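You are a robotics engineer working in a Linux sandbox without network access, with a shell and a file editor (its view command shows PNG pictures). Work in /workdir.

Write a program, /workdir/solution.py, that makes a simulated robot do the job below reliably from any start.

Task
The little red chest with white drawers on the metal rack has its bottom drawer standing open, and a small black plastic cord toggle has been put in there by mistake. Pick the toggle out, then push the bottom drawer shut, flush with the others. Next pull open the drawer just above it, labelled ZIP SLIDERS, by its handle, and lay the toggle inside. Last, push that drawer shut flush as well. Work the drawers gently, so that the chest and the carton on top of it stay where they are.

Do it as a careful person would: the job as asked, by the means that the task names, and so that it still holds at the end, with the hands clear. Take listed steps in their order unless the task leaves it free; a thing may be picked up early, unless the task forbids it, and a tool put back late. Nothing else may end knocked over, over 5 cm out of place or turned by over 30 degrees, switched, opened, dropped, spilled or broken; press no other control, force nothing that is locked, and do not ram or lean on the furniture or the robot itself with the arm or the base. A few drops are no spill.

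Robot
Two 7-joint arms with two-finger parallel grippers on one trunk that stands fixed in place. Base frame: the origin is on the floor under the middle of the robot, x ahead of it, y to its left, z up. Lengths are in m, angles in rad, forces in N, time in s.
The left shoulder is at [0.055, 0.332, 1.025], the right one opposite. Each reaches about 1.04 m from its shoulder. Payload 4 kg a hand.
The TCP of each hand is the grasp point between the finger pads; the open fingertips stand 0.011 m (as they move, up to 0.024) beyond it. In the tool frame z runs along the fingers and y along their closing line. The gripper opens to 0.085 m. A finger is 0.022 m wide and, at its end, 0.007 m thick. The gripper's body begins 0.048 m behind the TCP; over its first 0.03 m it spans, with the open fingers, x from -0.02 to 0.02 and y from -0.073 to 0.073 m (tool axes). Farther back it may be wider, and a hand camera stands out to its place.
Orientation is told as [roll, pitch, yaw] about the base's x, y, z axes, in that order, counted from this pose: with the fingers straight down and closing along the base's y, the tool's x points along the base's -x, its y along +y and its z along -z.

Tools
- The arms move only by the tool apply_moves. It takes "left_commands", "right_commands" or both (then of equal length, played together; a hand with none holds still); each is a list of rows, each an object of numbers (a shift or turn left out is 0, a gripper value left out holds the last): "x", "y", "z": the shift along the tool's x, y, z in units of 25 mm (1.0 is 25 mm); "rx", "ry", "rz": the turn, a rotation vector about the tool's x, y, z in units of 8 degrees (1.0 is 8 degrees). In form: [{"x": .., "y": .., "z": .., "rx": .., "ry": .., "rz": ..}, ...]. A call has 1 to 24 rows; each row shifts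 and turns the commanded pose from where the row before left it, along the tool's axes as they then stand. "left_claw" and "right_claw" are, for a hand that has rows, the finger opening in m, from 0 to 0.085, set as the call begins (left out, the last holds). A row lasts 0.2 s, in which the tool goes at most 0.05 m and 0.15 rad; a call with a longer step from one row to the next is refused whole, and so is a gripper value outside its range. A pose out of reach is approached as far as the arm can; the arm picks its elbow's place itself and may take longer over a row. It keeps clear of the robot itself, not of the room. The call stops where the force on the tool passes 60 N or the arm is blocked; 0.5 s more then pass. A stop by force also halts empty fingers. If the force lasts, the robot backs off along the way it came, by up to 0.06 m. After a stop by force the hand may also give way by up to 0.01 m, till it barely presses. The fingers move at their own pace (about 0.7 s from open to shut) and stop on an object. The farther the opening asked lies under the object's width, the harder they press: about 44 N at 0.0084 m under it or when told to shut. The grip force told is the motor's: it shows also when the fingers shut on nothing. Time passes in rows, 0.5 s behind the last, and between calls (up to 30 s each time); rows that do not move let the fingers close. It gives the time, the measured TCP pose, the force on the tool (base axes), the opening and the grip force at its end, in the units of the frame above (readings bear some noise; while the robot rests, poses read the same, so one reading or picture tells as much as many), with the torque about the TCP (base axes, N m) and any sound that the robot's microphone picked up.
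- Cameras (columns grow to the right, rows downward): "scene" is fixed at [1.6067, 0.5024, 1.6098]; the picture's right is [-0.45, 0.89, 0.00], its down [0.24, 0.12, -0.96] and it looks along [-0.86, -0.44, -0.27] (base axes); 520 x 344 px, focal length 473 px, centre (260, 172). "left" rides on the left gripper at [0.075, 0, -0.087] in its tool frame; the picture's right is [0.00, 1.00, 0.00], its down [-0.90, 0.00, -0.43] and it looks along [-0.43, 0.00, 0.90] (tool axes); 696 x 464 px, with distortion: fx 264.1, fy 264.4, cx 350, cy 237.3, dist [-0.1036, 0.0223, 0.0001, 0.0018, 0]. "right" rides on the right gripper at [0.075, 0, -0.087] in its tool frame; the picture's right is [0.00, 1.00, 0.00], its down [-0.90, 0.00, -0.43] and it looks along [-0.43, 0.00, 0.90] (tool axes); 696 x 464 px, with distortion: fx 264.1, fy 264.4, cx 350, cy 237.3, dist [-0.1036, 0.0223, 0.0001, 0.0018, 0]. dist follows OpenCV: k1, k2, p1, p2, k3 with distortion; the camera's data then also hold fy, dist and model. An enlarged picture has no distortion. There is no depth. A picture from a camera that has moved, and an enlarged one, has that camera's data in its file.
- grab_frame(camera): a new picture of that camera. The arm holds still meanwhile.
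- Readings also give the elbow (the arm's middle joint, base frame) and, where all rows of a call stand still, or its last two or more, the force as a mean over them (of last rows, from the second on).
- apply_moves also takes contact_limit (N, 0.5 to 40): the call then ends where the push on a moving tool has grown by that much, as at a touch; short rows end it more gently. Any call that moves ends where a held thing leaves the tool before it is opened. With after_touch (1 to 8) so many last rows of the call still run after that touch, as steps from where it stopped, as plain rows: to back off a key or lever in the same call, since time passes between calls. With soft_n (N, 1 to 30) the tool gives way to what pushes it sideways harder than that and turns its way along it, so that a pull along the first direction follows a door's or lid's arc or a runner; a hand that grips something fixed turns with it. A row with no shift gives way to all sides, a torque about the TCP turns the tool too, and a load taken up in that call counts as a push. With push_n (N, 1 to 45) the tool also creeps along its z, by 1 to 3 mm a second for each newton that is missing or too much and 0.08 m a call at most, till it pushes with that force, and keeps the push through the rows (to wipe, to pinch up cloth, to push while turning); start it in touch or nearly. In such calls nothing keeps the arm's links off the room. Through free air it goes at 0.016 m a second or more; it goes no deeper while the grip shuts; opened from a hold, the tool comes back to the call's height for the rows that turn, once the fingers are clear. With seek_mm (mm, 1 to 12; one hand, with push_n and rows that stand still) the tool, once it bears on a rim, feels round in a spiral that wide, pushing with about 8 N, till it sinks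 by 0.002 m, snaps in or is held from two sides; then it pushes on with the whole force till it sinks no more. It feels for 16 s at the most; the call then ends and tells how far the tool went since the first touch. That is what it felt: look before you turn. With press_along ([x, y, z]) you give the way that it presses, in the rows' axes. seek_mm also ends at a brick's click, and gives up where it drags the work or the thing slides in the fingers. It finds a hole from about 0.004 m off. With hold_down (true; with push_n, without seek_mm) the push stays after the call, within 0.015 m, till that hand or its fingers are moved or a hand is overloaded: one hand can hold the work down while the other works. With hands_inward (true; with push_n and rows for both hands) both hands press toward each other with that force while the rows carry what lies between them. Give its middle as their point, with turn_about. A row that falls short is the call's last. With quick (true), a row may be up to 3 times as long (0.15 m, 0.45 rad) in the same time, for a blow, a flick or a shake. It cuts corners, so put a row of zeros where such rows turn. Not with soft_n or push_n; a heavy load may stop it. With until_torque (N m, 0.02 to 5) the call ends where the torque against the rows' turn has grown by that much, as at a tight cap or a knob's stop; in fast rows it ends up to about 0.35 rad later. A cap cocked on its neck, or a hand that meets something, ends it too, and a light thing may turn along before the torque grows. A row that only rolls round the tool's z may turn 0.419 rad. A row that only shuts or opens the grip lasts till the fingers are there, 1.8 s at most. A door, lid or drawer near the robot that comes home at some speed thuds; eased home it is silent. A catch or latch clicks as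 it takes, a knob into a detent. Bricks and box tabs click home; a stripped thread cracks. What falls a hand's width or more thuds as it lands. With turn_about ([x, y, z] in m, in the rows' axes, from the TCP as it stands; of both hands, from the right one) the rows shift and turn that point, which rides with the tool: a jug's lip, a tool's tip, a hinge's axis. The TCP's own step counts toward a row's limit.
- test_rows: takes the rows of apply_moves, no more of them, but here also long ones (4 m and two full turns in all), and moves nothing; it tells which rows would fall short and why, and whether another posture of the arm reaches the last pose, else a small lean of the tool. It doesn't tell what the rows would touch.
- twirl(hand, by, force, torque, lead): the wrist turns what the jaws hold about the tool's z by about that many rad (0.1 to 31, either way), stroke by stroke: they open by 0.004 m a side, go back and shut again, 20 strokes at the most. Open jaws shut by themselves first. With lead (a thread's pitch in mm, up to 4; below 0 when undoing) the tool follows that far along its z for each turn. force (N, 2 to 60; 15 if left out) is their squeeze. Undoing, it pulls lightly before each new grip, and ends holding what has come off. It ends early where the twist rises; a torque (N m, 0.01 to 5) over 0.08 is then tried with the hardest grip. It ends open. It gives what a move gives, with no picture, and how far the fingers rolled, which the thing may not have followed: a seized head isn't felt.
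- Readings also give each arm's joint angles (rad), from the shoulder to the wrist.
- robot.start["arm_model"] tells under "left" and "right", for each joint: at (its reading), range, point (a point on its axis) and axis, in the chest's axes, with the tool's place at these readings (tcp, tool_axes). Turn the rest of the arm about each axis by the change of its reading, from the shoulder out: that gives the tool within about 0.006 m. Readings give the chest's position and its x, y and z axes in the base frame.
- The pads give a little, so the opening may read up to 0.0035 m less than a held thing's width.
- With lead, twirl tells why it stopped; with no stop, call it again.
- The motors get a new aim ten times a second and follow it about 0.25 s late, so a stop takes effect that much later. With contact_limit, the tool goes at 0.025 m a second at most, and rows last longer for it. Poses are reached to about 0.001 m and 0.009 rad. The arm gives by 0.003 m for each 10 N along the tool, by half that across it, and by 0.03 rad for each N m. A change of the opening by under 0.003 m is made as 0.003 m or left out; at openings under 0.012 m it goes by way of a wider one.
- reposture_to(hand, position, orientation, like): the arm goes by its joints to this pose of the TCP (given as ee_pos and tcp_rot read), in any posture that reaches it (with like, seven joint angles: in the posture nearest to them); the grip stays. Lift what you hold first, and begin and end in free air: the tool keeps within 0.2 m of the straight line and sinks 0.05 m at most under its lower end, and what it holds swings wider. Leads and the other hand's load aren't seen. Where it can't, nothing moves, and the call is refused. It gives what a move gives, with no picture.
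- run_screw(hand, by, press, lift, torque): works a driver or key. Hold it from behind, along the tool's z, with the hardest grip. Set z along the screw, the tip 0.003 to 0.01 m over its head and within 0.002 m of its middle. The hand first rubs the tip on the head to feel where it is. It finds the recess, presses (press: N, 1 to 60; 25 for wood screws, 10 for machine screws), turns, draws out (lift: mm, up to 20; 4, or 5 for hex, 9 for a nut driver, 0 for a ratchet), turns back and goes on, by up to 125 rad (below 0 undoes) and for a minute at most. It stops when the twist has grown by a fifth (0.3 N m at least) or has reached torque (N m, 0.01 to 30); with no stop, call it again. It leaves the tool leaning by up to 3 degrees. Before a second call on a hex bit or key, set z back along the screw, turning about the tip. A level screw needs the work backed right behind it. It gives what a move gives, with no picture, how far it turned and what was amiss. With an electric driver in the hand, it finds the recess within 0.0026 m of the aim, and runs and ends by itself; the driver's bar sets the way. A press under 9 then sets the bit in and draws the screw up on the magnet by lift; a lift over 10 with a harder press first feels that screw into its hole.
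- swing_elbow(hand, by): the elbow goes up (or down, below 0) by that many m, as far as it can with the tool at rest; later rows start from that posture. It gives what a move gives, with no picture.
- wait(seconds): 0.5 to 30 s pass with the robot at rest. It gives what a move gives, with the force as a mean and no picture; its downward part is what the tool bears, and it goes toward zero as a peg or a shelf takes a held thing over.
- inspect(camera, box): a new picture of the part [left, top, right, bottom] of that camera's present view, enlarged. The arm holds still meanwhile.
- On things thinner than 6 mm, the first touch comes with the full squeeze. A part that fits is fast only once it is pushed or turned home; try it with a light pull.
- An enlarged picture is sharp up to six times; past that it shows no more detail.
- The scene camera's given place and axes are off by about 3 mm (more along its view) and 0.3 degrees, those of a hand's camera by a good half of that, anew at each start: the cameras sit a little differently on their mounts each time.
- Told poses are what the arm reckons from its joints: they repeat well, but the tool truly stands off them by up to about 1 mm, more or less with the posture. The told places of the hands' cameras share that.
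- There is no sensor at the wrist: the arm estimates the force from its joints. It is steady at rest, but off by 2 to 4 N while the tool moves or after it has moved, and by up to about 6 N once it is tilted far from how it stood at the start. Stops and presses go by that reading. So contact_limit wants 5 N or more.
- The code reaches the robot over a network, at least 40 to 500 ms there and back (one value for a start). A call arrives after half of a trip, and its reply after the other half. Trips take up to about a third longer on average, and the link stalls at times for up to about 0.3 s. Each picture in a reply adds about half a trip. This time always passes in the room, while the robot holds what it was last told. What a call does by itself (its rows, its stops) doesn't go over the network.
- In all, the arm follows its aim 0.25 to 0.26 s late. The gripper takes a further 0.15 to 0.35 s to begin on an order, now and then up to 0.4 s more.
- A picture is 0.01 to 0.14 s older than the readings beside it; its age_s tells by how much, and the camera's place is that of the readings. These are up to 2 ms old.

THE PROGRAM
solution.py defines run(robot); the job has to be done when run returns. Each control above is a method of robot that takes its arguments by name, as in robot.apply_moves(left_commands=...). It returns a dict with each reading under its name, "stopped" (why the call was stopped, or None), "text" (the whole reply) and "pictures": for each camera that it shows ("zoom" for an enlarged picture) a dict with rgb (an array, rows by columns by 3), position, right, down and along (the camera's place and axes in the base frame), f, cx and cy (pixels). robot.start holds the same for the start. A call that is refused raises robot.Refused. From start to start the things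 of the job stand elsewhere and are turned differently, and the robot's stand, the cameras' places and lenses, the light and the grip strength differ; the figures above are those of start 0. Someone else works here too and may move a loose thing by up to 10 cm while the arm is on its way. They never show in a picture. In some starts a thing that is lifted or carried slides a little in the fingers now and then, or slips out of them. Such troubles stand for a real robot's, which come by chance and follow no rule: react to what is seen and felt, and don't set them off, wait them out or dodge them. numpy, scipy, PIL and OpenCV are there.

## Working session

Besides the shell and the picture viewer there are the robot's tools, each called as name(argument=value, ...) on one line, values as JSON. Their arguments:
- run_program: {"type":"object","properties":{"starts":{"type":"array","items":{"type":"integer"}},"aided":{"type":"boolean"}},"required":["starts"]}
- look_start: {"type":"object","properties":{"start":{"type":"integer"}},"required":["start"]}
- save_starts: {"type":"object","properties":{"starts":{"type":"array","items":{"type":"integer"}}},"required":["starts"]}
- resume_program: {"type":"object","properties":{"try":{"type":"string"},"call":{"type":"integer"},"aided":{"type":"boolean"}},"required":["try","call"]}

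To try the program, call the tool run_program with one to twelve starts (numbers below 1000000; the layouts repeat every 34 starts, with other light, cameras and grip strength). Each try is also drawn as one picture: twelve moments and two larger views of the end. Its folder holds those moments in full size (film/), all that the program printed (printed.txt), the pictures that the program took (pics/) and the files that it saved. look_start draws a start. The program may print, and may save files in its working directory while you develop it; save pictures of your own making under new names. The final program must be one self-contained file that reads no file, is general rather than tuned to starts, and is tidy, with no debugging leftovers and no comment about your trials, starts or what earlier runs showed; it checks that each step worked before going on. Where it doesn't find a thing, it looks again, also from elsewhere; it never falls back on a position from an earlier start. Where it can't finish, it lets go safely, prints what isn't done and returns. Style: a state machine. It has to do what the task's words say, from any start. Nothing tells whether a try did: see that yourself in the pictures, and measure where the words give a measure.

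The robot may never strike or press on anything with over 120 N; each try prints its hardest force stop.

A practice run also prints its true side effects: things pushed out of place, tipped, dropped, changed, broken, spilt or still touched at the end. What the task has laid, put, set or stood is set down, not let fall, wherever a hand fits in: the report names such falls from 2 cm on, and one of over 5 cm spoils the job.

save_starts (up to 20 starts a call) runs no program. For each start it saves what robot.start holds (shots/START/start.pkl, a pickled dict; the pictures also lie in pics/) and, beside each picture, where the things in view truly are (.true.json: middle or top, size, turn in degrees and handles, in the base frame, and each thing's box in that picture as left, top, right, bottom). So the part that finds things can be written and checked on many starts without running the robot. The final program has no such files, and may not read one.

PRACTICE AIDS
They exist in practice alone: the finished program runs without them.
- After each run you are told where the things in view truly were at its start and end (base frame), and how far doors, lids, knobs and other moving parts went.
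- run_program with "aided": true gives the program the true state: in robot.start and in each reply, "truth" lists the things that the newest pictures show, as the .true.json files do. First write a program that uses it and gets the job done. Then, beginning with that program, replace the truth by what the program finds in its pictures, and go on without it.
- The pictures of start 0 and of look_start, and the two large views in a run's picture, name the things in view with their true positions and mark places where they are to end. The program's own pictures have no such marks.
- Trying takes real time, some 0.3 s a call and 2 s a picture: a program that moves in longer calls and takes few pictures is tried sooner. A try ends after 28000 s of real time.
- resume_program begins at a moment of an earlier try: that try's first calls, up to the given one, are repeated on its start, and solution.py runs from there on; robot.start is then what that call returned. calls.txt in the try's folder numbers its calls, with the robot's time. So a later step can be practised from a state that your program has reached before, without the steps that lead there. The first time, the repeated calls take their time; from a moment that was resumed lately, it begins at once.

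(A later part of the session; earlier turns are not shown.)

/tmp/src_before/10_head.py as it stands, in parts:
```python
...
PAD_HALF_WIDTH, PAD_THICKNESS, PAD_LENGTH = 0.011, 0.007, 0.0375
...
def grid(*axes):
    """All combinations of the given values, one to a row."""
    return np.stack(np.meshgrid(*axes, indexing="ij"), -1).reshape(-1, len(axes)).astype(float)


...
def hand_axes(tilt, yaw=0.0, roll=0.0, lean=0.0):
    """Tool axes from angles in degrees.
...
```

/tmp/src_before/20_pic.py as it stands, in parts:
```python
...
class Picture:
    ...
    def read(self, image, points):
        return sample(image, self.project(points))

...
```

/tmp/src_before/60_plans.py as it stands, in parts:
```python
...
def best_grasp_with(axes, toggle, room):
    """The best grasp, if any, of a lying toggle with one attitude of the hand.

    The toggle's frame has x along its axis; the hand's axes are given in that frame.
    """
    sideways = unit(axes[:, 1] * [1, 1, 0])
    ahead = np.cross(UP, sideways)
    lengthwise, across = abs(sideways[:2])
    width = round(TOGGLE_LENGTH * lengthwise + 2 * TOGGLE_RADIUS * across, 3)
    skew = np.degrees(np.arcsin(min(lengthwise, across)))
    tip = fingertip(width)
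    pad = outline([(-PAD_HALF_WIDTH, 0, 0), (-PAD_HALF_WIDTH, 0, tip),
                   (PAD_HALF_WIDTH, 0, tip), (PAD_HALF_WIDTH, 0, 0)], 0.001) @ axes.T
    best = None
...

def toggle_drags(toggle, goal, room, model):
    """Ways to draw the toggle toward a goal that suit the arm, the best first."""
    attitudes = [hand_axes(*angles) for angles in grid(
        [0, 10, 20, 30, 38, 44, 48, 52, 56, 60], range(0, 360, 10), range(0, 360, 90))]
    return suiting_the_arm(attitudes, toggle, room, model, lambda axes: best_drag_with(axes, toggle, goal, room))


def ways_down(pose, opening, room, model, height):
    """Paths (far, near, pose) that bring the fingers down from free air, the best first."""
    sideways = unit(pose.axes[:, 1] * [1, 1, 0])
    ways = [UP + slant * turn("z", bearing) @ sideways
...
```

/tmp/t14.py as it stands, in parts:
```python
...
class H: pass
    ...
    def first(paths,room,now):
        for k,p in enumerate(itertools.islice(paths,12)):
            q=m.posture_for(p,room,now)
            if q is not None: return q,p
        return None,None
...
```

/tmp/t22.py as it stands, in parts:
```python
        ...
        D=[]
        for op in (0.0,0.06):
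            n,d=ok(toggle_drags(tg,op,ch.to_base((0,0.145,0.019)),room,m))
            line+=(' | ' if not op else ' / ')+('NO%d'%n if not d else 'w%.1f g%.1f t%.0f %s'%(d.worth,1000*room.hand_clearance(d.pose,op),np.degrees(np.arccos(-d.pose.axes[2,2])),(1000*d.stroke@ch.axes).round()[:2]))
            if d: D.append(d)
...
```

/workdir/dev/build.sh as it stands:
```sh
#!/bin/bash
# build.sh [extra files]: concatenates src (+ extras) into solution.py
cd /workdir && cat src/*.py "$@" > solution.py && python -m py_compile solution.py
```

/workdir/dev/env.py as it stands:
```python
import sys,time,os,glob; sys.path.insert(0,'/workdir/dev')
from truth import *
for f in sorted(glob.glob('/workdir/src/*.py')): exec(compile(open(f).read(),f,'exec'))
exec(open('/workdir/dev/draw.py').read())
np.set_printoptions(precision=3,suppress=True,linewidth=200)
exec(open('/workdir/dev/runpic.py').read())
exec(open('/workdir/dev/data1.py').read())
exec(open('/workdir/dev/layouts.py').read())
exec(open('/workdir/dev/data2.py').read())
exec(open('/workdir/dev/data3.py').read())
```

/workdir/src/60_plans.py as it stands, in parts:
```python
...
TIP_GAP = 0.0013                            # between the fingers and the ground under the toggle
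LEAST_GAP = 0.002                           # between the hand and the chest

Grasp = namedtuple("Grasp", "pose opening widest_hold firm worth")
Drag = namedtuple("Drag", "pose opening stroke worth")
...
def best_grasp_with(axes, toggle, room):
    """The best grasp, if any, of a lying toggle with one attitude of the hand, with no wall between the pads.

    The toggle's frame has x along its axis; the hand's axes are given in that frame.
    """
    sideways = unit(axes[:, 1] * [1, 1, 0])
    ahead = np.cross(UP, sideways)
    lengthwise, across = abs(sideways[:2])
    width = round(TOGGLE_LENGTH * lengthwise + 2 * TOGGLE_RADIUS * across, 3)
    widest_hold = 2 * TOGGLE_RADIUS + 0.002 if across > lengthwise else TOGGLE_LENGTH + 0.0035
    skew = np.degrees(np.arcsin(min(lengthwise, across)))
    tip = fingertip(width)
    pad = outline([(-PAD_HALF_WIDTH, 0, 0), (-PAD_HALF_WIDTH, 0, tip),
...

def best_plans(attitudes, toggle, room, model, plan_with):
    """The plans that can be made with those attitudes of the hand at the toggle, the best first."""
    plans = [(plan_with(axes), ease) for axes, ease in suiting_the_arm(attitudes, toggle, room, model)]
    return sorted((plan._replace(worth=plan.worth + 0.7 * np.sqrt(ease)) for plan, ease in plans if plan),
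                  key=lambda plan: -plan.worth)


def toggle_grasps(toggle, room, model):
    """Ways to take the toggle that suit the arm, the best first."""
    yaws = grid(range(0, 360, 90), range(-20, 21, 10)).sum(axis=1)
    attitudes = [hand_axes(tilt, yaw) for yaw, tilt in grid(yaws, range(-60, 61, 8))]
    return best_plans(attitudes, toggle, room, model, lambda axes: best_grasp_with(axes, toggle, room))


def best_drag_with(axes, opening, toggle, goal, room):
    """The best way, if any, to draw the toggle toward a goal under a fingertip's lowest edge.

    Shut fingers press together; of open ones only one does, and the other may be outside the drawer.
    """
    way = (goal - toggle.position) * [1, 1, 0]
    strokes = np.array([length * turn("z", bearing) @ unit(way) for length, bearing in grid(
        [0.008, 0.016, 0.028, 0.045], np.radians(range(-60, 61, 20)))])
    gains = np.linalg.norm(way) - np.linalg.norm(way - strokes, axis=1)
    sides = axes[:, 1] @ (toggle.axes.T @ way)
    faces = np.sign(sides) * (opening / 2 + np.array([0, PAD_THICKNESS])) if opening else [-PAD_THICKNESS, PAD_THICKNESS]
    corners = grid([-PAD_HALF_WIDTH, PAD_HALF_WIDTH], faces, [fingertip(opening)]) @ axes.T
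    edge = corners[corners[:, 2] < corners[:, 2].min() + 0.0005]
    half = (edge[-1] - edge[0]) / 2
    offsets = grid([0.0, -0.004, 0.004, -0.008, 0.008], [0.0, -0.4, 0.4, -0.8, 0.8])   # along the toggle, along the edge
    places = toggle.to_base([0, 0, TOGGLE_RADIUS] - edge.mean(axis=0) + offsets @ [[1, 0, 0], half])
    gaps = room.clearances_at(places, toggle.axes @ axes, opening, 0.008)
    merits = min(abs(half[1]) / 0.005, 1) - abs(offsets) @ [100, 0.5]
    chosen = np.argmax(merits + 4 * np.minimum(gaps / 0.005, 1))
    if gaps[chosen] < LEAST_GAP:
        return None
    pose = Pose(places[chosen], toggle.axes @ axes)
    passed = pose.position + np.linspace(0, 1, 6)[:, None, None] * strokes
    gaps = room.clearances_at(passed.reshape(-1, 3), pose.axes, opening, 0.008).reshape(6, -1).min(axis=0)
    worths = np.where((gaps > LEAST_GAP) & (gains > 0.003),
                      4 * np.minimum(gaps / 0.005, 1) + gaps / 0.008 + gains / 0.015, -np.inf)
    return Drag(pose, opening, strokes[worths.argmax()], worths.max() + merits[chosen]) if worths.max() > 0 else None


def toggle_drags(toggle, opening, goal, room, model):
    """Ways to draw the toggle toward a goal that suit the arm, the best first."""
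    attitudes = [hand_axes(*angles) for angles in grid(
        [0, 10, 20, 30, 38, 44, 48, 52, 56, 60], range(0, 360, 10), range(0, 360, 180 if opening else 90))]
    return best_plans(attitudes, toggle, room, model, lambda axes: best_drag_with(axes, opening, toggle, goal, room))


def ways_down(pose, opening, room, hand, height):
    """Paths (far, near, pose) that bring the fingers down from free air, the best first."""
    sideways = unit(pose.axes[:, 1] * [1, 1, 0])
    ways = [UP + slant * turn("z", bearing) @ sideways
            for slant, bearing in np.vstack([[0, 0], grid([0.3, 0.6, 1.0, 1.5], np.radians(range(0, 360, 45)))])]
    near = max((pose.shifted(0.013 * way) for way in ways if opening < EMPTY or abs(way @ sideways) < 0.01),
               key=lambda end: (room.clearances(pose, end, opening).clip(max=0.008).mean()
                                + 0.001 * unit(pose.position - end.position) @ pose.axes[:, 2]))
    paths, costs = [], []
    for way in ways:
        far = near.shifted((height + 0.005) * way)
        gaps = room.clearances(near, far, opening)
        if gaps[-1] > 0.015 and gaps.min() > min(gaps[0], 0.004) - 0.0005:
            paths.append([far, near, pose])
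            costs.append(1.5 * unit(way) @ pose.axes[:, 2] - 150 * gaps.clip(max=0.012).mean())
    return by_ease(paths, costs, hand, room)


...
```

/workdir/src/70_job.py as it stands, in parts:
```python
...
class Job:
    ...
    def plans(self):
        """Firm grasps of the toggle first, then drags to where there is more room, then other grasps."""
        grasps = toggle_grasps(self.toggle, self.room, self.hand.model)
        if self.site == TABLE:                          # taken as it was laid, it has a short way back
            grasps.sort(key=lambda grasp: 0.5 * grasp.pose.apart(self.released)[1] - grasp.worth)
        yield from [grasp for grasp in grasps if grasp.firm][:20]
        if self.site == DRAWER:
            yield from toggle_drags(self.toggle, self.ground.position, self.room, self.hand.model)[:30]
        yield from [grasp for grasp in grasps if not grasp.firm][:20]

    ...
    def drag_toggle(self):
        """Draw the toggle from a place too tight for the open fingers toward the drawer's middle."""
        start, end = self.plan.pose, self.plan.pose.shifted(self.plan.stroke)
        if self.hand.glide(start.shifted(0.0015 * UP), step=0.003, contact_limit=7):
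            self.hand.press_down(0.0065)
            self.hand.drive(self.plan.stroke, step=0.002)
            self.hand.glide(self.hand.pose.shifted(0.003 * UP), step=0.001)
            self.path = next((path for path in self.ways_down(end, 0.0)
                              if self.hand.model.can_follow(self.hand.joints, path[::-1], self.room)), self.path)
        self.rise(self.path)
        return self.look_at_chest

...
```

```bash
cd /workdir && python - <<'EOF'
import re
p='src/60_plans.py'; s=open(p).read()
s=s.replace('''LEAST_GAP = 0.002                           # between the hand and the chest
''','''LEAST_GAP = 0.002                           # between the hand and the chest
STRADDLE = 0.06                             # an opening that leaves one finger outside the drawer
''')
s=s.replace('''    """The best grasp, if any, of a lying toggle with one attitude of the hand, with no wall between the pads.

    The toggle's frame has x along its axis; the hand's axes are given in that frame.
''','''    """The best grasp, if any, of a lying toggle with one attitude of the hand.

    The toggle's frame has x along its axis; the hand's axes are given in that frame.
    No wall may come between the pads.
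''')
s=s.replace('''    sides = axes[:, 1] @ (toggle.axes.T @ way)
    faces = np.sign(sides) * (opening / 2 + np.array([0, PAD_THICKNESS])) if opening else [-PAD_THICKNESS, PAD_THICKNESS]
''','''    side = np.sign(way @ toggle.axes @ axes[:, 1])
    faces = side * np.array([opening / 2 if opening else -PAD_THICKNESS, opening / 2 + PAD_THICKNESS])
''')
s=s.replace('''    offsets = grid([0.0, -0.004, 0.004, -0.008, 0.008], [0.0, -0.4, 0.4, -0.8, 0.8])   # along the toggle, along the edge
''','''    offsets = grid([0.0, -0.004, 0.004, -0.008, 0.008],         # along the toggle
                   [0.0, -0.4, 0.4, -0.8, 0.8])                 # along the edge
''')
s=s.replace('''    merits = min(abs(half[1]) / 0.005, 1) - abs(offsets) @ [100, 0.5]
''','''    merits = min(abs(half[1]) / 0.005, 1) - abs(offsets) @ [100, 0.5] - 20 * opening
''')
old=s[s.index('def best_plans('):s.index('def toggle_grasps(')]
new='''def best_plans(attitudes, toggle, room, model, plans_with):
    """The plans that can be made with those attitudes of the hand at the toggle, the best first."""
    plans = [plan._replace(worth=plan.worth + 0.7 * np.sqrt(ease))
             for axes, ease in suiting_the_arm(attitudes, toggle, room, model) for plan in plans_with(axes) if plan]
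    return sorted(plans, key=lambda plan: -plan.worth)


'''
s=s.replace(old,new)
s=s.replace("lambda axes: best_grasp_with(axes, toggle, room))","lambda axes: [best_grasp_with(axes, toggle, room)])")
old=s[s.index('def toggle_drags('):s.index('def ways_down(')]
new='''def toggle_drags(toggle, goal, room, model):
    """Ways to draw the toggle toward a goal that suit the arm, the best first."""
    attitudes = [hand_axes(*angles) for angles in grid(
        [0, 10, 20, 30, 38, 44, 48, 52, 56, 60], range(0, 360, 10), range(0, 360, 90))]
    return best_plans(attitudes, toggle, room, model, lambda axes: [
        best_drag_with(axes, opening, toggle, goal, room) for opening in (0.0, STRADDLE)
        if opening == 0 or abs(axes[2, 1]) < 0.01])


'''
s=s.replace(old,new)
open(p,'w').write(s)
p='src/70_job.py'; s=open(p).read()
s=s.replace("self.ways_down(end, 0.0)","self.ways_down(end, self.plan.opening)")
s=s.replace("self.hand.model)[:30]","self.hand.model)[:40]")
open(p,'w').write(s)
EOF
awk 'length>120{print FILENAME": "FNR": "length}' src/*.py
sed -e 's/for op in (0.0,0.06):/for op in (0,):/; s/toggle_drags(tg,op,/toggle_drags(tg,/; s/room.hand_clearance(d.pose,op)/room.hand_clearance(d.pose,d.opening)/; s/(.NO%d.%n if not d else .w%.1f/("NO%d"%n if not d else "o%d "%(1000*d.opening)+'"'"'w%.1f/' /tmp/t22.py > /tmp/t23.py; (timeout 500 python /tmp/t23.py 0 14 > /tmp/o0.txt 2>&1 & timeout 500 python /tmp/t23.py 1 14 > /tmp/o1.txt 2>&1; wait); cat /tmp/o0.txt /tmp/o1.txt
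```

```text
19 (74, 195, 179) | o60 w5.9 g4.3 t10 [-44. -11.] | o0 w9.0 g5.9 t20 [-28. -36.] | 0 pinch 15.3 22s
19 (83, 187, 84) | o0 w8.4 g5.3 t10 [-40. -20.] | 0 pinch 7.0 8s
 4 (78, 167, 136) | o0 w9.2 g7.1 t10 [-43. -12.] | 0 pinch 9.0 24s
17 (-35, 187, 47) | o0 w9.1 g6.0 t20 [ 29. -35.] | 0 pinch 6.5 20s
 5 (3, 189, 85) | o0 w8.7 g4.8 t20 [ -3. -45.] | 0 pinch 14.8 20s
19 (78, 193, 7) | o60 w7.1 g5.1 t10 [-38. -24.] | 0 pinch 7.5 10s
 4 (82, 103, 92) | o0 w8.1 g4.6 t30 [-40.  21.] | 0 pinch 7.6 9s
17 (-81, 175, 85) | o0 w8.9 g5.0 t20 [ 42. -16.] | 0 pinch 12.1 6s
19 (72.9, 194.9, 177) | o60 w5.5 g3.8 t10 [-44. -11.] | o0 w9.1 g5.3 t20 [-27. -36.] | 0 pinch 15.3 23s
 8 (-76, 190, 149) | o0 w8.9 g5.3 t10 [ 39. -23.] | 1 pinch 3.3 19s
28 (-83, 189, 89) | o0 w8.0 g5.4 t10 [ 40. -21.] | 0 pinch 8.1 5s
14 (77, 192, 177) | o60 w7.8 g6.5 t0 [-38. -23.] | 0 pinch 8.9 15s
33 (-79, 185, 112) | o0 w9.0 g5.3 t10 [ 40. -20.] | 0 pinch 7.4 22s
 8 (-40, 186, 96) | o0 w9.2 g6.7 t10 [ 31. -32.] | 0 pinch 8.4 13s
28 (-75, 107, 148) | o0 w8.7 g6.1 t30 [40. 20.] | 0 pinch 10.0 7s
14 (-35, 191, 158) | o0 w8.9 g5.9 t20 [ 27. -36.] | 0 pinch 10.2 24s
```

```bash
cd /workdir && dev/build.sh dev/debug.py
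```

```text
(no output)
```

run_program(starts=[19,15,53,24,25,26,27,29,30,33], aided=true)

```text
start 19: the program ran to its end; ended at 422 s after 198 calls; force stops 0; side effects: none; picture: runs/030_start19/film.png
truly, at the start (base frame, m): zip teeth drawer middle [0.115, -0.615, 1.102], slid to 0.12 (shut 0.0, open 0.128); zip sliders drawer middle [0.03, -0.7, 1.16], slid to 0.0 (shut 0.0, open 0.128); zip pullers drawer middle [0.03, -0.7, 1.276], slid to 0.0 (shut 0.0, open 0.128); zip ends drawer middle [0.03, -0.7, 1.218], slid to 0.0 (shut 0.0, open 0.128); sealed carton middle [0.018, -0.697, 1.37], turned 135.0 degrees; little chest middle [0.025, -0.704, 1.2], turned 135.0 degrees
truly, at the end (base frame, m): cord toggle middle [0.043, -0.686, 1.157], turned 40.0 degrees; zip teeth drawer middle [0.029, -0.701, 1.102], slid to 0.0 (shut 0.0, open 0.128); zip sliders drawer middle [0.029, -0.701, 1.16], slid to 0.0 (shut 0.0, open 0.128); zip ends drawer middle [0.029, -0.701, 1.218], slid to 0.0 (shut 0.0, open 0.128); zip pullers drawer middle [0.029, -0.701, 1.276], slid to 0.0 (shut 0.0, open 0.128); little chest middle [0.024, -0.705, 1.2], turned 135.0 degrees; sealed carton middle [0.018, -0.699, 1.37], turned 135.0 degrees; pattern block middle [-0.166, -0.605, 1.19], turned 135.0 degrees; cut bundle middle [-0.23, -0.414, 1.125], turned -140.0 degrees; cut bundle middle [-0.23, -0.414, 1.095], turned -135.0 degrees; bag of cords middle [0.001, -0.72, 1.61], turned 135.0 degrees
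truly, parts that move: zip teeth drawer slides from 0 (shut) to 128 (open) mm: 120 at the start, -0 to 120 on the way, 0 at the end; zip sliders drawer slides from 0 (shut) to 128 (open) mm: 0 at the start, 0 to 116.1 on the way, 0 at the end; zip pullers drawer slides from 0 (shut) to 128 (open) mm: 0 at the start, 0 to 0 on the way, 0 at the end; zip ends drawer slides from 0 (shut) to 128 (open) mm: 0 at the start, 0 to 0 on the way, 0 at the end
Done: the toggle lies in the ZIP SLIDERS drawer, and both drawers are shut.
cfrDcfrDcfrTLfSOfrTLfS cpu 39

start 15: the program ran to its end; ended at 394 s after 204 calls; force stops 0; side effects: none; picture: runs/030_start15/film.png
truly, at the start (base frame, m): cord toggle middle [0.676, -0.479, 1.099], turned 62.0 degrees; zip teeth drawer middle [0.6, -0.491, 1.102], slid to 0.12 (shut 0.0, open 0.128); zip sliders drawer middle [0.6, -0.611, 1.16], slid to 0.0 (shut 0.0, open 0.128); cut bundle middle [0.18, -0.555, 1.125], turned -95.0 degrees; cut bundle middle [0.18, -0.555, 1.095], turned -90.0 degrees; pattern block middle [0.36, -0.645, 1.19], turned -180.0 degrees; zip pullers drawer middle [0.6, -0.611, 1.276], slid to 0.0 (shut 0.0, open 0.128); zip ends drawer middle [0.6, -0.611, 1.218], slid to 0.0 (shut 0.0, open 0.128); sealed carton middle [0.59, -0.617, 1.37], turned -180.0 degrees; little chest middle [0.6, -0.617, 1.2], turned -180.0 degrees
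truly, at the end (base frame, m): cord toggle middle [0.602, -0.61, 1.162], turned 20.0 degrees; zip teeth drawer middle [0.6, -0.612, 1.102], slid to 0.0 (shut 0.0, open 0.128); zip sliders drawer middle [0.6, -0.612, 1.16], slid to 0.0 (shut 0.0, open 0.128); zip ends drawer middle [0.6, -0.612, 1.218], slid to 0.0 (shut 0.0, open 0.128); zip pullers drawer middle [0.6, -0.612, 1.276], slid to 0.0 (shut 0.0, open 0.128); little chest middle [0.6, -0.618, 1.2], turned -180.0 degrees; sealed carton middle [0.59, -0.618, 1.37], turned -180.0 degrees; pattern block middle [0.36, -0.645, 1.19], turned -180.0 degrees; cut bundle middle [0.18, -0.555, 1.125], turned -95.0 degrees; cut bundle middle [0.18, -0.555, 1.095], turned -90.0 degrees; label basket middle [0.6, -0.685, 0.92], turned -180.0 degrees
truly, parts that move: zip teeth drawer slides from 0 (shut) to 128 (open) mm: 120 at the start, -0 to 120 on the way, 0 at the end; zip sliders drawer slides from 0 (shut) to 128 (open) mm: 0 at the start, 0 to 118 on the way, 0 at the end; zip pullers drawer slides from 0 (shut) to 128 (open) mm: 0 at the start, 0 to 0 on the way, 0 at the end; zip ends drawer slides from 0 (shut) to 128 (open) mm: 0 at the start, 0 to 0 on the way, 0 at the end
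Done: the toggle lies in the ZIP SLIDERS drawer, and both drawers are shut.
cfrDcfrTLfSOfrTfrTLfS cpu 32 stop#126 e held thing left the tool; the commanded pose is now the measured one [-1.0, -1.0, -0.3]; #197 heard: thud

start 53: the program ran to its end; ended at 364 s after 168 calls; force stops 0; side effects: none; picture: runs/030_start53/film.png
truly, at the start (base frame, m): zip teeth drawer middle [0.115, -0.615, 1.102], slid to 0.12 (shut 0.0, open 0.128); zip sliders drawer middle [0.03, -0.7, 1.16], slid to 0.0 (shut 0.0, open 0.128); zip pullers drawer middle [0.03, -0.7, 1.276], slid to 0.0 (shut 0.0, open 0.128); zip ends drawer middle [0.03, -0.7, 1.218], slid to 0.0 (shut 0.0, open 0.128); sealed carton middle [0.018, -0.697, 1.37], turned 135.0 degrees; little chest middle [0.025, -0.704, 1.2], turned 135.0 degrees
truly, at the end (base frame, m): cord toggle middle [0.042, -0.688, 1.157], turned 39.0 degrees; zip teeth drawer middle [0.029, -0.7, 1.102], slid to 0.0 (shut 0.0, open 0.128); zip sliders drawer middle [0.029, -0.7, 1.16], slid to 0.0 (shut 0.0, open 0.128); zip ends drawer middle [0.029, -0.7, 1.218], slid to 0.0 (shut 0.0, open 0.128); zip pullers drawer middle [0.029, -0.7, 1.276], slid to 0.0 (shut 0.0, open 0.128); little chest middle [0.025, -0.705, 1.2], turned 135.0 degrees; sealed carton middle [0.018, -0.698, 1.37], turned 135.0 degrees; pattern block middle [-0.166, -0.605, 1.19], turned 135.0 degrees; cut bundle middle [-0.23, -0.414, 1.125], turned -140.0 degrees; cut bundle middle [-0.23, -0.414, 1.095], turned -135.0 degrees; bag of cords middle [0.001, -0.72, 1.61], turned 135.0 degrees
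truly, parts that move: zip teeth drawer slides from 0 (shut) to 128 (open) mm: 120 at the start, -0 to 120 on the way, 0 at the end; zip sliders drawer slides from 0 (shut) to 128 (open) mm: 0 at the start, 0 to 117.6 on the way, 0 at the end; zip pullers drawer slides from 0 (shut) to 128 (open) mm: 0 at the start, 0 to 0 on the way, 0 at the end; zip ends drawer slides from 0 (shut) to 128 (open) mm: 0 at the start, 0 to 0 on the way, 0 at the end
Done: the toggle lies in the ZIP SLIDERS drawer, and both drawers are shut.
cfrDcfrTLfSOfrTLfS cpu 20

start 24: the program ran to its end; ended at 358 s after 176 calls; force stops 0; side effects: none; picture: runs/030_start24/film.png
truly, at the start (base frame, m): cord toggle middle [0.643, -0.391, 1.099], turned -53.0 degrees; zip teeth drawer middle [0.61, -0.404, 1.102], slid to 0.12 (shut 0.0, open 0.128); zip sliders drawer middle [0.61, -0.524, 1.16], slid to 0.0 (shut 0.0, open 0.128); cut bundle middle [0.23, -0.505, 1.125], turned -95.0 degrees; cut bundle middle [0.23, -0.505, 1.095], turned -90.0 degrees; pattern block middle [0.41, -0.595, 1.19], turned -180.0 degrees; zip pullers drawer middle [0.61, -0.524, 1.276], slid to 0.0 (shut 0.0, open 0.128); zip ends drawer middle [0.61, -0.524, 1.218], slid to 0.0 (shut 0.0, open 0.128); sealed carton middle [0.6, -0.53, 1.37], turned -180.0 degrees; little chest middle [0.61, -0.53, 1.2], turned -180.0 degrees; bag of sleeves middle [-0.09, -0.635, 1.34], turned -180.0 degrees; sealed carton middle [-0.11, -0.625, 1.18], turned -180.0 degrees
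truly, at the end (base frame, m): cord toggle middle [0.612, -0.506, 1.157], turned -85.0 degrees; zip teeth drawer middle [0.611, -0.525, 1.102], slid to 0.0 (shut 0.0, open 0.128); zip sliders drawer middle [0.611, -0.525, 1.16], slid to 0.0 (shut 0.0, open 0.128); zip ends drawer middle [0.611, -0.525, 1.218], slid to 0.0 (shut 0.0, open 0.128); zip pullers drawer middle [0.611, -0.525, 1.276], slid to 0.0 (shut 0.0, open 0.128); little chest middle [0.611, -0.531, 1.2], turned -180.0 degrees; sealed carton middle [0.601, -0.531, 1.37], turned -180.0 degrees; pattern block middle [0.41, -0.595, 1.19], turned -180.0 degrees; cut bundle middle [0.23, -0.505, 1.125], turned -95.0 degrees; cut bundle middle [0.23, -0.505, 1.095], turned -90.0 degrees
truly, parts that move: zip teeth drawer slides from 0 (shut) to 128 (open) mm: 120 at the start, -0 to 120 on the way, 0 at the end; zip sliders drawer slides from 0 (shut) to 128 (open) mm: 0 at the start, 0 to 118 on the way, 0 at the end; zip pullers drawer slides from 0 (shut) to 128 (open) mm: 0 at the start, 0 to 0 on the way, 0 at the end; zip ends drawer slides from 0 (shut) to 128 (open) mm: 0 at the start, 0 to 0 on the way, 0 at the end
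Done: the toggle lies in the ZIP SLIDERS drawer, and both drawers are shut.
cfrTLfSOfrTfrTLfS cpu 14 stop#108 e held thing left the tool; the commanded pose is now the measured one [0.6, 0.0, -0.7]; #169 heard: thud

start 25: the program ran to its end; ended at 378 s after 178 calls; force stops 0; side effects: none; picture: runs/030_start25/film.png
truly, at the start (base frame, m): cord toggle middle [0.521, -0.343, 1.099], turned -62.0 degrees; zip teeth drawer middle [0.588, -0.404, 1.102], slid to 0.12 (shut 0.0, open 0.128); zip sliders drawer middle [0.588, -0.524, 1.16], slid to 0.0 (shut 0.0, open 0.128); pattern block middle [0.31, -0.595, 1.19], turned -180.0 degrees; cut bundle middle [0.13, -0.505, 1.125], turned -95.0 degrees; cut bundle middle [0.13, -0.505, 1.095], turned -90.0 degrees; zip pullers drawer middle [0.588, -0.524, 1.276], slid to 0.0 (shut 0.0, open 0.128); zip ends drawer middle [0.588, -0.524, 1.218], slid to 0.0 (shut 0.0, open 0.128); sealed carton middle [0.578, -0.53, 1.37], turned -180.0 degrees; little chest middle [0.588, -0.53, 1.2], turned -180.0 degrees; bag of cords middle [0.51, -0.558, 1.61], turned -180.0 degrees
truly, at the end (base frame, m): cord toggle middle [0.589, -0.507, 1.157], turned -60.0 degrees; zip teeth drawer middle [0.588, -0.526, 1.102], slid to 0.0 (shut 0.0, open 0.128); zip sliders drawer middle [0.588, -0.526, 1.16], slid to 0.0 (shut 0.0, open 0.128); zip ends drawer middle [0.588, -0.526, 1.218], slid to 0.0 (shut 0.0, open 0.128); zip pullers drawer middle [0.588, -0.526, 1.276], slid to 0.0 (shut 0.0, open 0.128); little chest middle [0.588, -0.532, 1.2], turned -180.0 degrees; sealed carton middle [0.579, -0.532, 1.37], turned -180.0 degrees; pattern block middle [0.31, -0.595, 1.19], turned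 -180.0 degrees
truly, parts that move: zip teeth drawer slides from 0 (shut) to 128 (open) mm: 120 at the start, -0 to 120 on the way, 0 at the end; zip sliders drawer slides from 0 (shut) to 128 (open) mm: 0 at the start, 0 to 118.3 on the way, 0 at the end; zip pullers drawer slides from 0 (shut) to 128 (open) mm: 0 at the start, 0 to 0 on the way, 0 at the end; zip ends drawer slides from 0 (shut) to 128 (open) mm: 0 at the start, 0 to 0 on the way, 0 at the end
Done: the toggle lies in the ZIP SLIDERS drawer, and both drawers are shut.
cfrDcfrTLfSOfrTLfS cpu 37

start 26: the program ran to its end; ended at 327 s after 172 calls; force stops 0; side effects: none; picture: runs/030_start26/film.png
truly, at the start (base frame, m): cord toggle middle [0.499, -0.394, 1.099], turned 37.0 degrees; zip teeth drawer middle [0.55, -0.458, 1.102], slid to 0.12 (shut 0.0, open 0.128); zip sliders drawer middle [0.55, -0.578, 1.16], slid to 0.0 (shut 0.0, open 0.128); pattern block middle [0.31, -0.595, 1.19], turned -180.0 degrees; cut bundle middle [0.13, -0.505, 1.125], turned -95.0 degrees; cut bundle middle [0.13, -0.505, 1.095], turned -90.0 degrees; zip pullers drawer middle [0.55, -0.578, 1.276], slid to 0.0 (shut 0.0, open 0.128); zip ends drawer middle [0.55, -0.578, 1.218], slid to 0.0 (shut 0.0, open 0.128); little chest middle [0.55, -0.584, 1.2], turned -180.0 degrees; bag of cords middle [0.511, -0.558, 1.61], turned -180.0 degrees
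truly, at the end (base frame, m): cord toggle middle [0.549, -0.558, 1.157], turned 17.0 degrees; zip teeth drawer middle [0.55, -0.578, 1.102], slid to 0.0 (shut 0.0, open 0.128); zip sliders drawer middle [0.55, -0.578, 1.16], slid to 0.0 (shut 0.0, open 0.128); zip ends drawer middle [0.55, -0.578, 1.218], slid to 0.0 (shut 0.0, open 0.128); zip pullers drawer middle [0.55, -0.578, 1.276], slid to 0.0 (shut 0.0, open 0.128); little chest middle [0.55, -0.584, 1.2], turned -180.0 degrees; pattern block middle [0.31, -0.595, 1.19], turned -180.0 degrees; cut bundle middle [0.13, -0.505, 1.125], turned -95.0 degrees; cut bundle middle [0.13, -0.505, 1.095], turned -90.0 degrees; bag of cords middle [0.511, -0.558, 1.61], turned -180.0 degrees; label basket middle [0.55, -0.635, 0.92], turned -180.0 degrees
truly, parts that move: zip teeth drawer slides from 0 (shut) to 128 (open) mm: 120 at the start, -0 to 120 on the way, 0 at the end; zip sliders drawer slides from 0 (shut) to 128 (open) mm: 0 at the start, 0 to 118.2 on the way, 0 at the end; zip pullers drawer slides from 0 (shut) to 128 (open) mm: 0 at the start, 0 to 0 on the way, 0 at the end; zip ends drawer slides from 0 (shut) to 128 (open) mm: 0 at the start, 0 to 0 on the way, 0 at the end
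Done: the toggle lies in the ZIP SLIDERS drawer, and both drawers are shut.
cfrDcfrTLfSOfrTLfS cpu 35

start 27: the program ran to its end; ended at 296 s after 151 calls; force stops 0; side effects: none; picture: runs/030_start27/film.png
truly, at the start (base frame, m): zip teeth drawer middle [0.612, -0.404, 1.102], slid to 0.12 (shut 0.0, open 0.128); zip sliders drawer middle [0.612, -0.524, 1.16], slid to 0.0 (shut 0.0, open 0.128); cut bundle middle [0.13, -0.505, 1.125], turned -95.0 degrees; pattern block middle [0.31, -0.595, 1.19], turned -180.0 degrees; cut bundle middle [0.13, -0.505, 1.095], turned -90.0 degrees; zip pullers drawer middle [0.612, -0.524, 1.276], slid to 0.0 (shut 0.0, open 0.128); zip ends drawer middle [0.612, -0.524, 1.218], slid to 0.0 (shut 0.0, open 0.128); sealed carton middle [0.602, -0.53, 1.37], turned -180.0 degrees; little chest middle [0.612, -0.53, 1.2], turned -180.0 degrees; bag of cords middle [0.51, -0.558, 1.61], turned -180.0 degrees
truly, at the end (base frame, m): cord toggle middle [0.615, -0.516, 1.157], turned 32.0 degrees; zip teeth drawer middle [0.612, -0.523, 1.102], slid to 0.0 (shut 0.0, open 0.128); zip sliders drawer middle [0.612, -0.523, 1.16], slid to 0.0 (shut 0.0, open 0.128); zip ends drawer middle [0.612, -0.523, 1.218], slid to 0.0 (shut 0.0, open 0.128); zip pullers drawer middle [0.612, -0.523, 1.276], slid to 0.0 (shut 0.0, open 0.128); little chest middle [0.612, -0.529, 1.2], turned -180.0 degrees; sealed carton middle [0.603, -0.53, 1.37], turned -180.0 degrees; pattern block middle [0.31, -0.595, 1.19], turned -180.0 degrees
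truly, parts that move: zip teeth drawer slides from 0 (shut) to 128 (open) mm: 120 at the start, 0 to 120 on the way, 0 at the end; zip sliders drawer slides from 0 (shut) to 128 (open) mm: 0 at the start, 0 to 116.9 on the way, 0 at the end; zip pullers drawer slides from 0 (shut) to 128 (open) mm: 0 at the start, 0 to 0 on the way, 0 at the end; zip ends drawer slides from 0 (shut) to 128 (open) mm: 0 at the start, 0 to 0 on the way, 0 at the end
Done: the toggle lies in the ZIP SLIDERS drawer, and both drawers are shut.
cfrTLfSOfrTfrTLfS cpu 16 #62 heard: thud

start 29: the program ran to its end; ended at 359 s after 186 calls; force stops 0; side effects: none; picture: runs/030_start29/film.png
truly, at the start (base frame, m): cord toggle middle [0.612, -0.373, 1.099], turned -3.0 degrees; zip teeth drawer middle [0.53, -0.404, 1.102], slid to 0.12 (shut 0.0, open 0.128); zip sliders drawer middle [0.53, -0.524, 1.16], slid to 0.0 (shut 0.0, open 0.128); pattern block middle [0.26, -0.595, 1.19], turned -180.0 degrees; zip pullers drawer middle [0.53, -0.524, 1.276], slid to 0.0 (shut 0.0, open 0.128); cut bundle middle [0.08, -0.505, 1.125], turned -95.0 degrees; zip ends drawer middle [0.53, -0.524, 1.218], slid to 0.0 (shut 0.0, open 0.128); sealed carton middle [0.52, -0.53, 1.37], turned 180.0 degrees; little chest middle [0.53, -0.53, 1.2], turned 180.0 degrees; cut bundle middle [0.08, -0.505, 1.095], turned -90.0 degrees
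truly, at the end (base frame, m): cord toggle middle [0.529, -0.505, 1.157], turned 19.0 degrees; zip teeth drawer middle [0.53, -0.525, 1.102], slid to 0.0 (shut 0.0, open 0.128); zip sliders drawer middle [0.53, -0.525, 1.16], slid to 0.0 (shut 0.0, open 0.128); zip ends drawer middle [0.53, -0.525, 1.218], slid to 0.0 (shut 0.0, open 0.128); zip pullers drawer middle [0.53, -0.525, 1.276], slid to 0.0 (shut 0.0, open 0.128); little chest middle [0.53, -0.531, 1.2], turned -180.0 degrees; sealed carton middle [0.52, -0.531, 1.37], turned -180.0 degrees; pattern block middle [0.26, -0.595, 1.19], turned -180.0 degrees
truly, parts that move: zip teeth drawer slides from 0 (shut) to 128 (open) mm: 120 at the start, -0 to 120 on the way, 0 at the end; zip sliders drawer slides from 0 (shut) to 128 (open) mm: 0 at the start, 0 to 117.3 on the way, 0 at the end; zip pullers drawer slides from 0 (shut) to 128 (open) mm: 0 at the start, 0 to 0 on the way, 0 at the end; zip ends drawer slides from 0 (shut) to 128 (open) mm: 0 at the start, 0 to 0 on the way, 0 at the end
Done: the toggle lies in the ZIP SLIDERS drawer, and both drawers are shut.
cfrDcfrTLfSOfrTfrTLfS cpu 30

start 30: the program ran to its end; ended at 209 s after 122 calls; force stops 0; side effects: none; picture: runs/030_start30/film.png
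truly, at the start (base frame, m): zip teeth drawer middle [0.55, -0.482, 1.102], slid to 0.12 (shut 0.0, open 0.128); zip sliders drawer middle [0.55, -0.602, 1.16], slid to 0.0 (shut 0.0, open 0.128); pattern block middle [0.31, -0.595, 1.19], turned -180.0 degrees; cut bundle middle [0.13, -0.505, 1.125], turned -95.0 degrees; cut bundle middle [0.13, -0.505, 1.095], turned -90.0 degrees; zip pullers drawer middle [0.55, -0.602, 1.276], slid to 0.0 (shut 0.0, open 0.128); zip ends drawer middle [0.55, -0.602, 1.218], slid to 0.0 (shut 0.0, open 0.128); sealed carton middle [0.54, -0.608, 1.37], turned -180.0 degrees; little chest middle [0.55, -0.608, 1.2], turned -180.0 degrees; bag of cords middle [0.51, -0.558, 1.61], turned -180.0 degrees
truly, at the end (base frame, m): cord toggle middle [0.551, -0.581, 1.157], turned -170.0 degrees; zip teeth drawer middle [0.55, -0.602, 1.102], slid to 0.0 (shut 0.0, open 0.128); zip sliders drawer middle [0.55, -0.602, 1.16], slid to 0.0 (shut 0.0, open 0.128); zip ends drawer middle [0.55, -0.602, 1.218], slid to 0.0 (shut 0.0, open 0.128); zip pullers drawer middle [0.55, -0.602, 1.276], slid to 0.0 (shut 0.0, open 0.128); little chest middle [0.55, -0.608, 1.2], turned -180.0 degrees; sealed carton middle [0.54, -0.608, 1.37], turned -180.0 degrees; pattern block middle [0.31, -0.595, 1.19], turned -180.0 degrees; cut bundle middle [0.13, -0.505, 1.125], turned -95.0 degrees; cut bundle middle [0.13, -0.505, 1.095], turned -90.0 degrees; label basket middle [0.55, -0.635, 0.92], turned -180.0 degrees; bag of cords middle [0.51, -0.558, 1.61], turned -180.0 degrees
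truly, parts that move: zip teeth drawer slides from 0 (shut) to 128 (open) mm: 120 at the start, -0 to 120 on the way, 0 at the end; zip sliders drawer slides from 0 (shut) to 128 (open) mm: 0 at the start, 0 to 117.2 on the way, 0 at the end; zip pullers drawer slides from 0 (shut) to 128 (open) mm: 0 at the start, 0 to 0 on the way, 0 at the end; zip ends drawer slides from 0 (shut) to 128 (open) mm: 0 at the start, 0 to 0 on the way, 0 at the end
Done: the toggle lies in the ZIP SLIDERS drawer, and both drawers are shut.
cfrTLfSOfrTLfS cpu 12

start 33: the program ran to its end; ended at 296 s after 150 calls; force stops 0; side effects: none; picture: runs/030_start33/film.png
truly, at the start (base frame, m): cord toggle middle [0.465, -0.424, 1.099], turned -46.0 degrees; zip teeth drawer middle [0.5, -0.446, 1.102], slid to 0.12 (shut 0.0, open 0.128); zip sliders drawer middle [0.5, -0.566, 1.16], slid to 0.0 (shut 0.0, open 0.128); pattern block middle [0.26, -0.595, 1.19], turned -180.0 degrees; cut bundle middle [0.08, -0.505, 1.125], turned -95.0 degrees; cut bundle middle [0.08, -0.505, 1.095], turned -90.0 degrees; zip pullers drawer middle [0.5, -0.566, 1.276], slid to 0.0 (shut 0.0, open 0.128); zip ends drawer middle [0.5, -0.566, 1.218], slid to 0.0 (shut 0.0, open 0.128); sealed carton middle [0.49, -0.572, 1.37], turned -180.0 degrees; little chest middle [0.5, -0.572, 1.2], turned -180.0 degrees; bag of cords middle [0.46, -0.558, 1.61], turned -180.0 degrees
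truly, at the end (base frame, m): cord toggle middle [0.5, -0.55, 1.157], turned -80.0 degrees; zip teeth drawer middle [0.5, -0.568, 1.102], slid to 0.0 (shut 0.0, open 0.128); zip sliders drawer middle [0.5, -0.568, 1.16], slid to 0.0 (shut 0.0, open 0.128); zip ends drawer middle [0.5, -0.568, 1.218], slid to 0.0 (shut 0.0, open 0.128); zip pullers drawer middle [0.5, -0.568, 1.276], slid to 0.0 (shut 0.0, open 0.128); little chest middle [0.5, -0.574, 1.2], turned -179.0 degrees; sealed carton middle [0.491, -0.574, 1.37], turned -179.0 degrees; pattern block middle [0.26, -0.595, 1.19], turned -180.0 degrees; cut bundle middle [0.08, -0.505, 1.125], turned -95.0 degrees; cut bundle middle [0.08, -0.505, 1.095], turned -90.0 degrees; bag of cords middle [0.46, -0.558, 1.61], turned -180.0 degrees; label basket middle [0.5, -0.635, 0.92], turned -180.0 degrees
truly, parts that move: zip teeth drawer slides from 0 (shut) to 128 (open) mm: 120 at the start, -0 to 120 on the way, 0 at the end; zip sliders drawer slides from 0 (shut) to 128 (open) mm: 0 at the start, 0 to 117.3 on the way, 0 at the end; zip pullers drawer slides from 0 (shut) to 128 (open) mm: 0 at the start, 0 to 0 on the way, 0 at the end; zip ends drawer slides from 0 (shut) to 128 (open) mm: 0 at the start, 0 to 0 on the way, 0 at the end
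Done: the toggle lies in the ZIP SLIDERS drawer, and both drawers are shut.
cfrTLfSOfrTLfS cpu 14 #145 heard: thud
```

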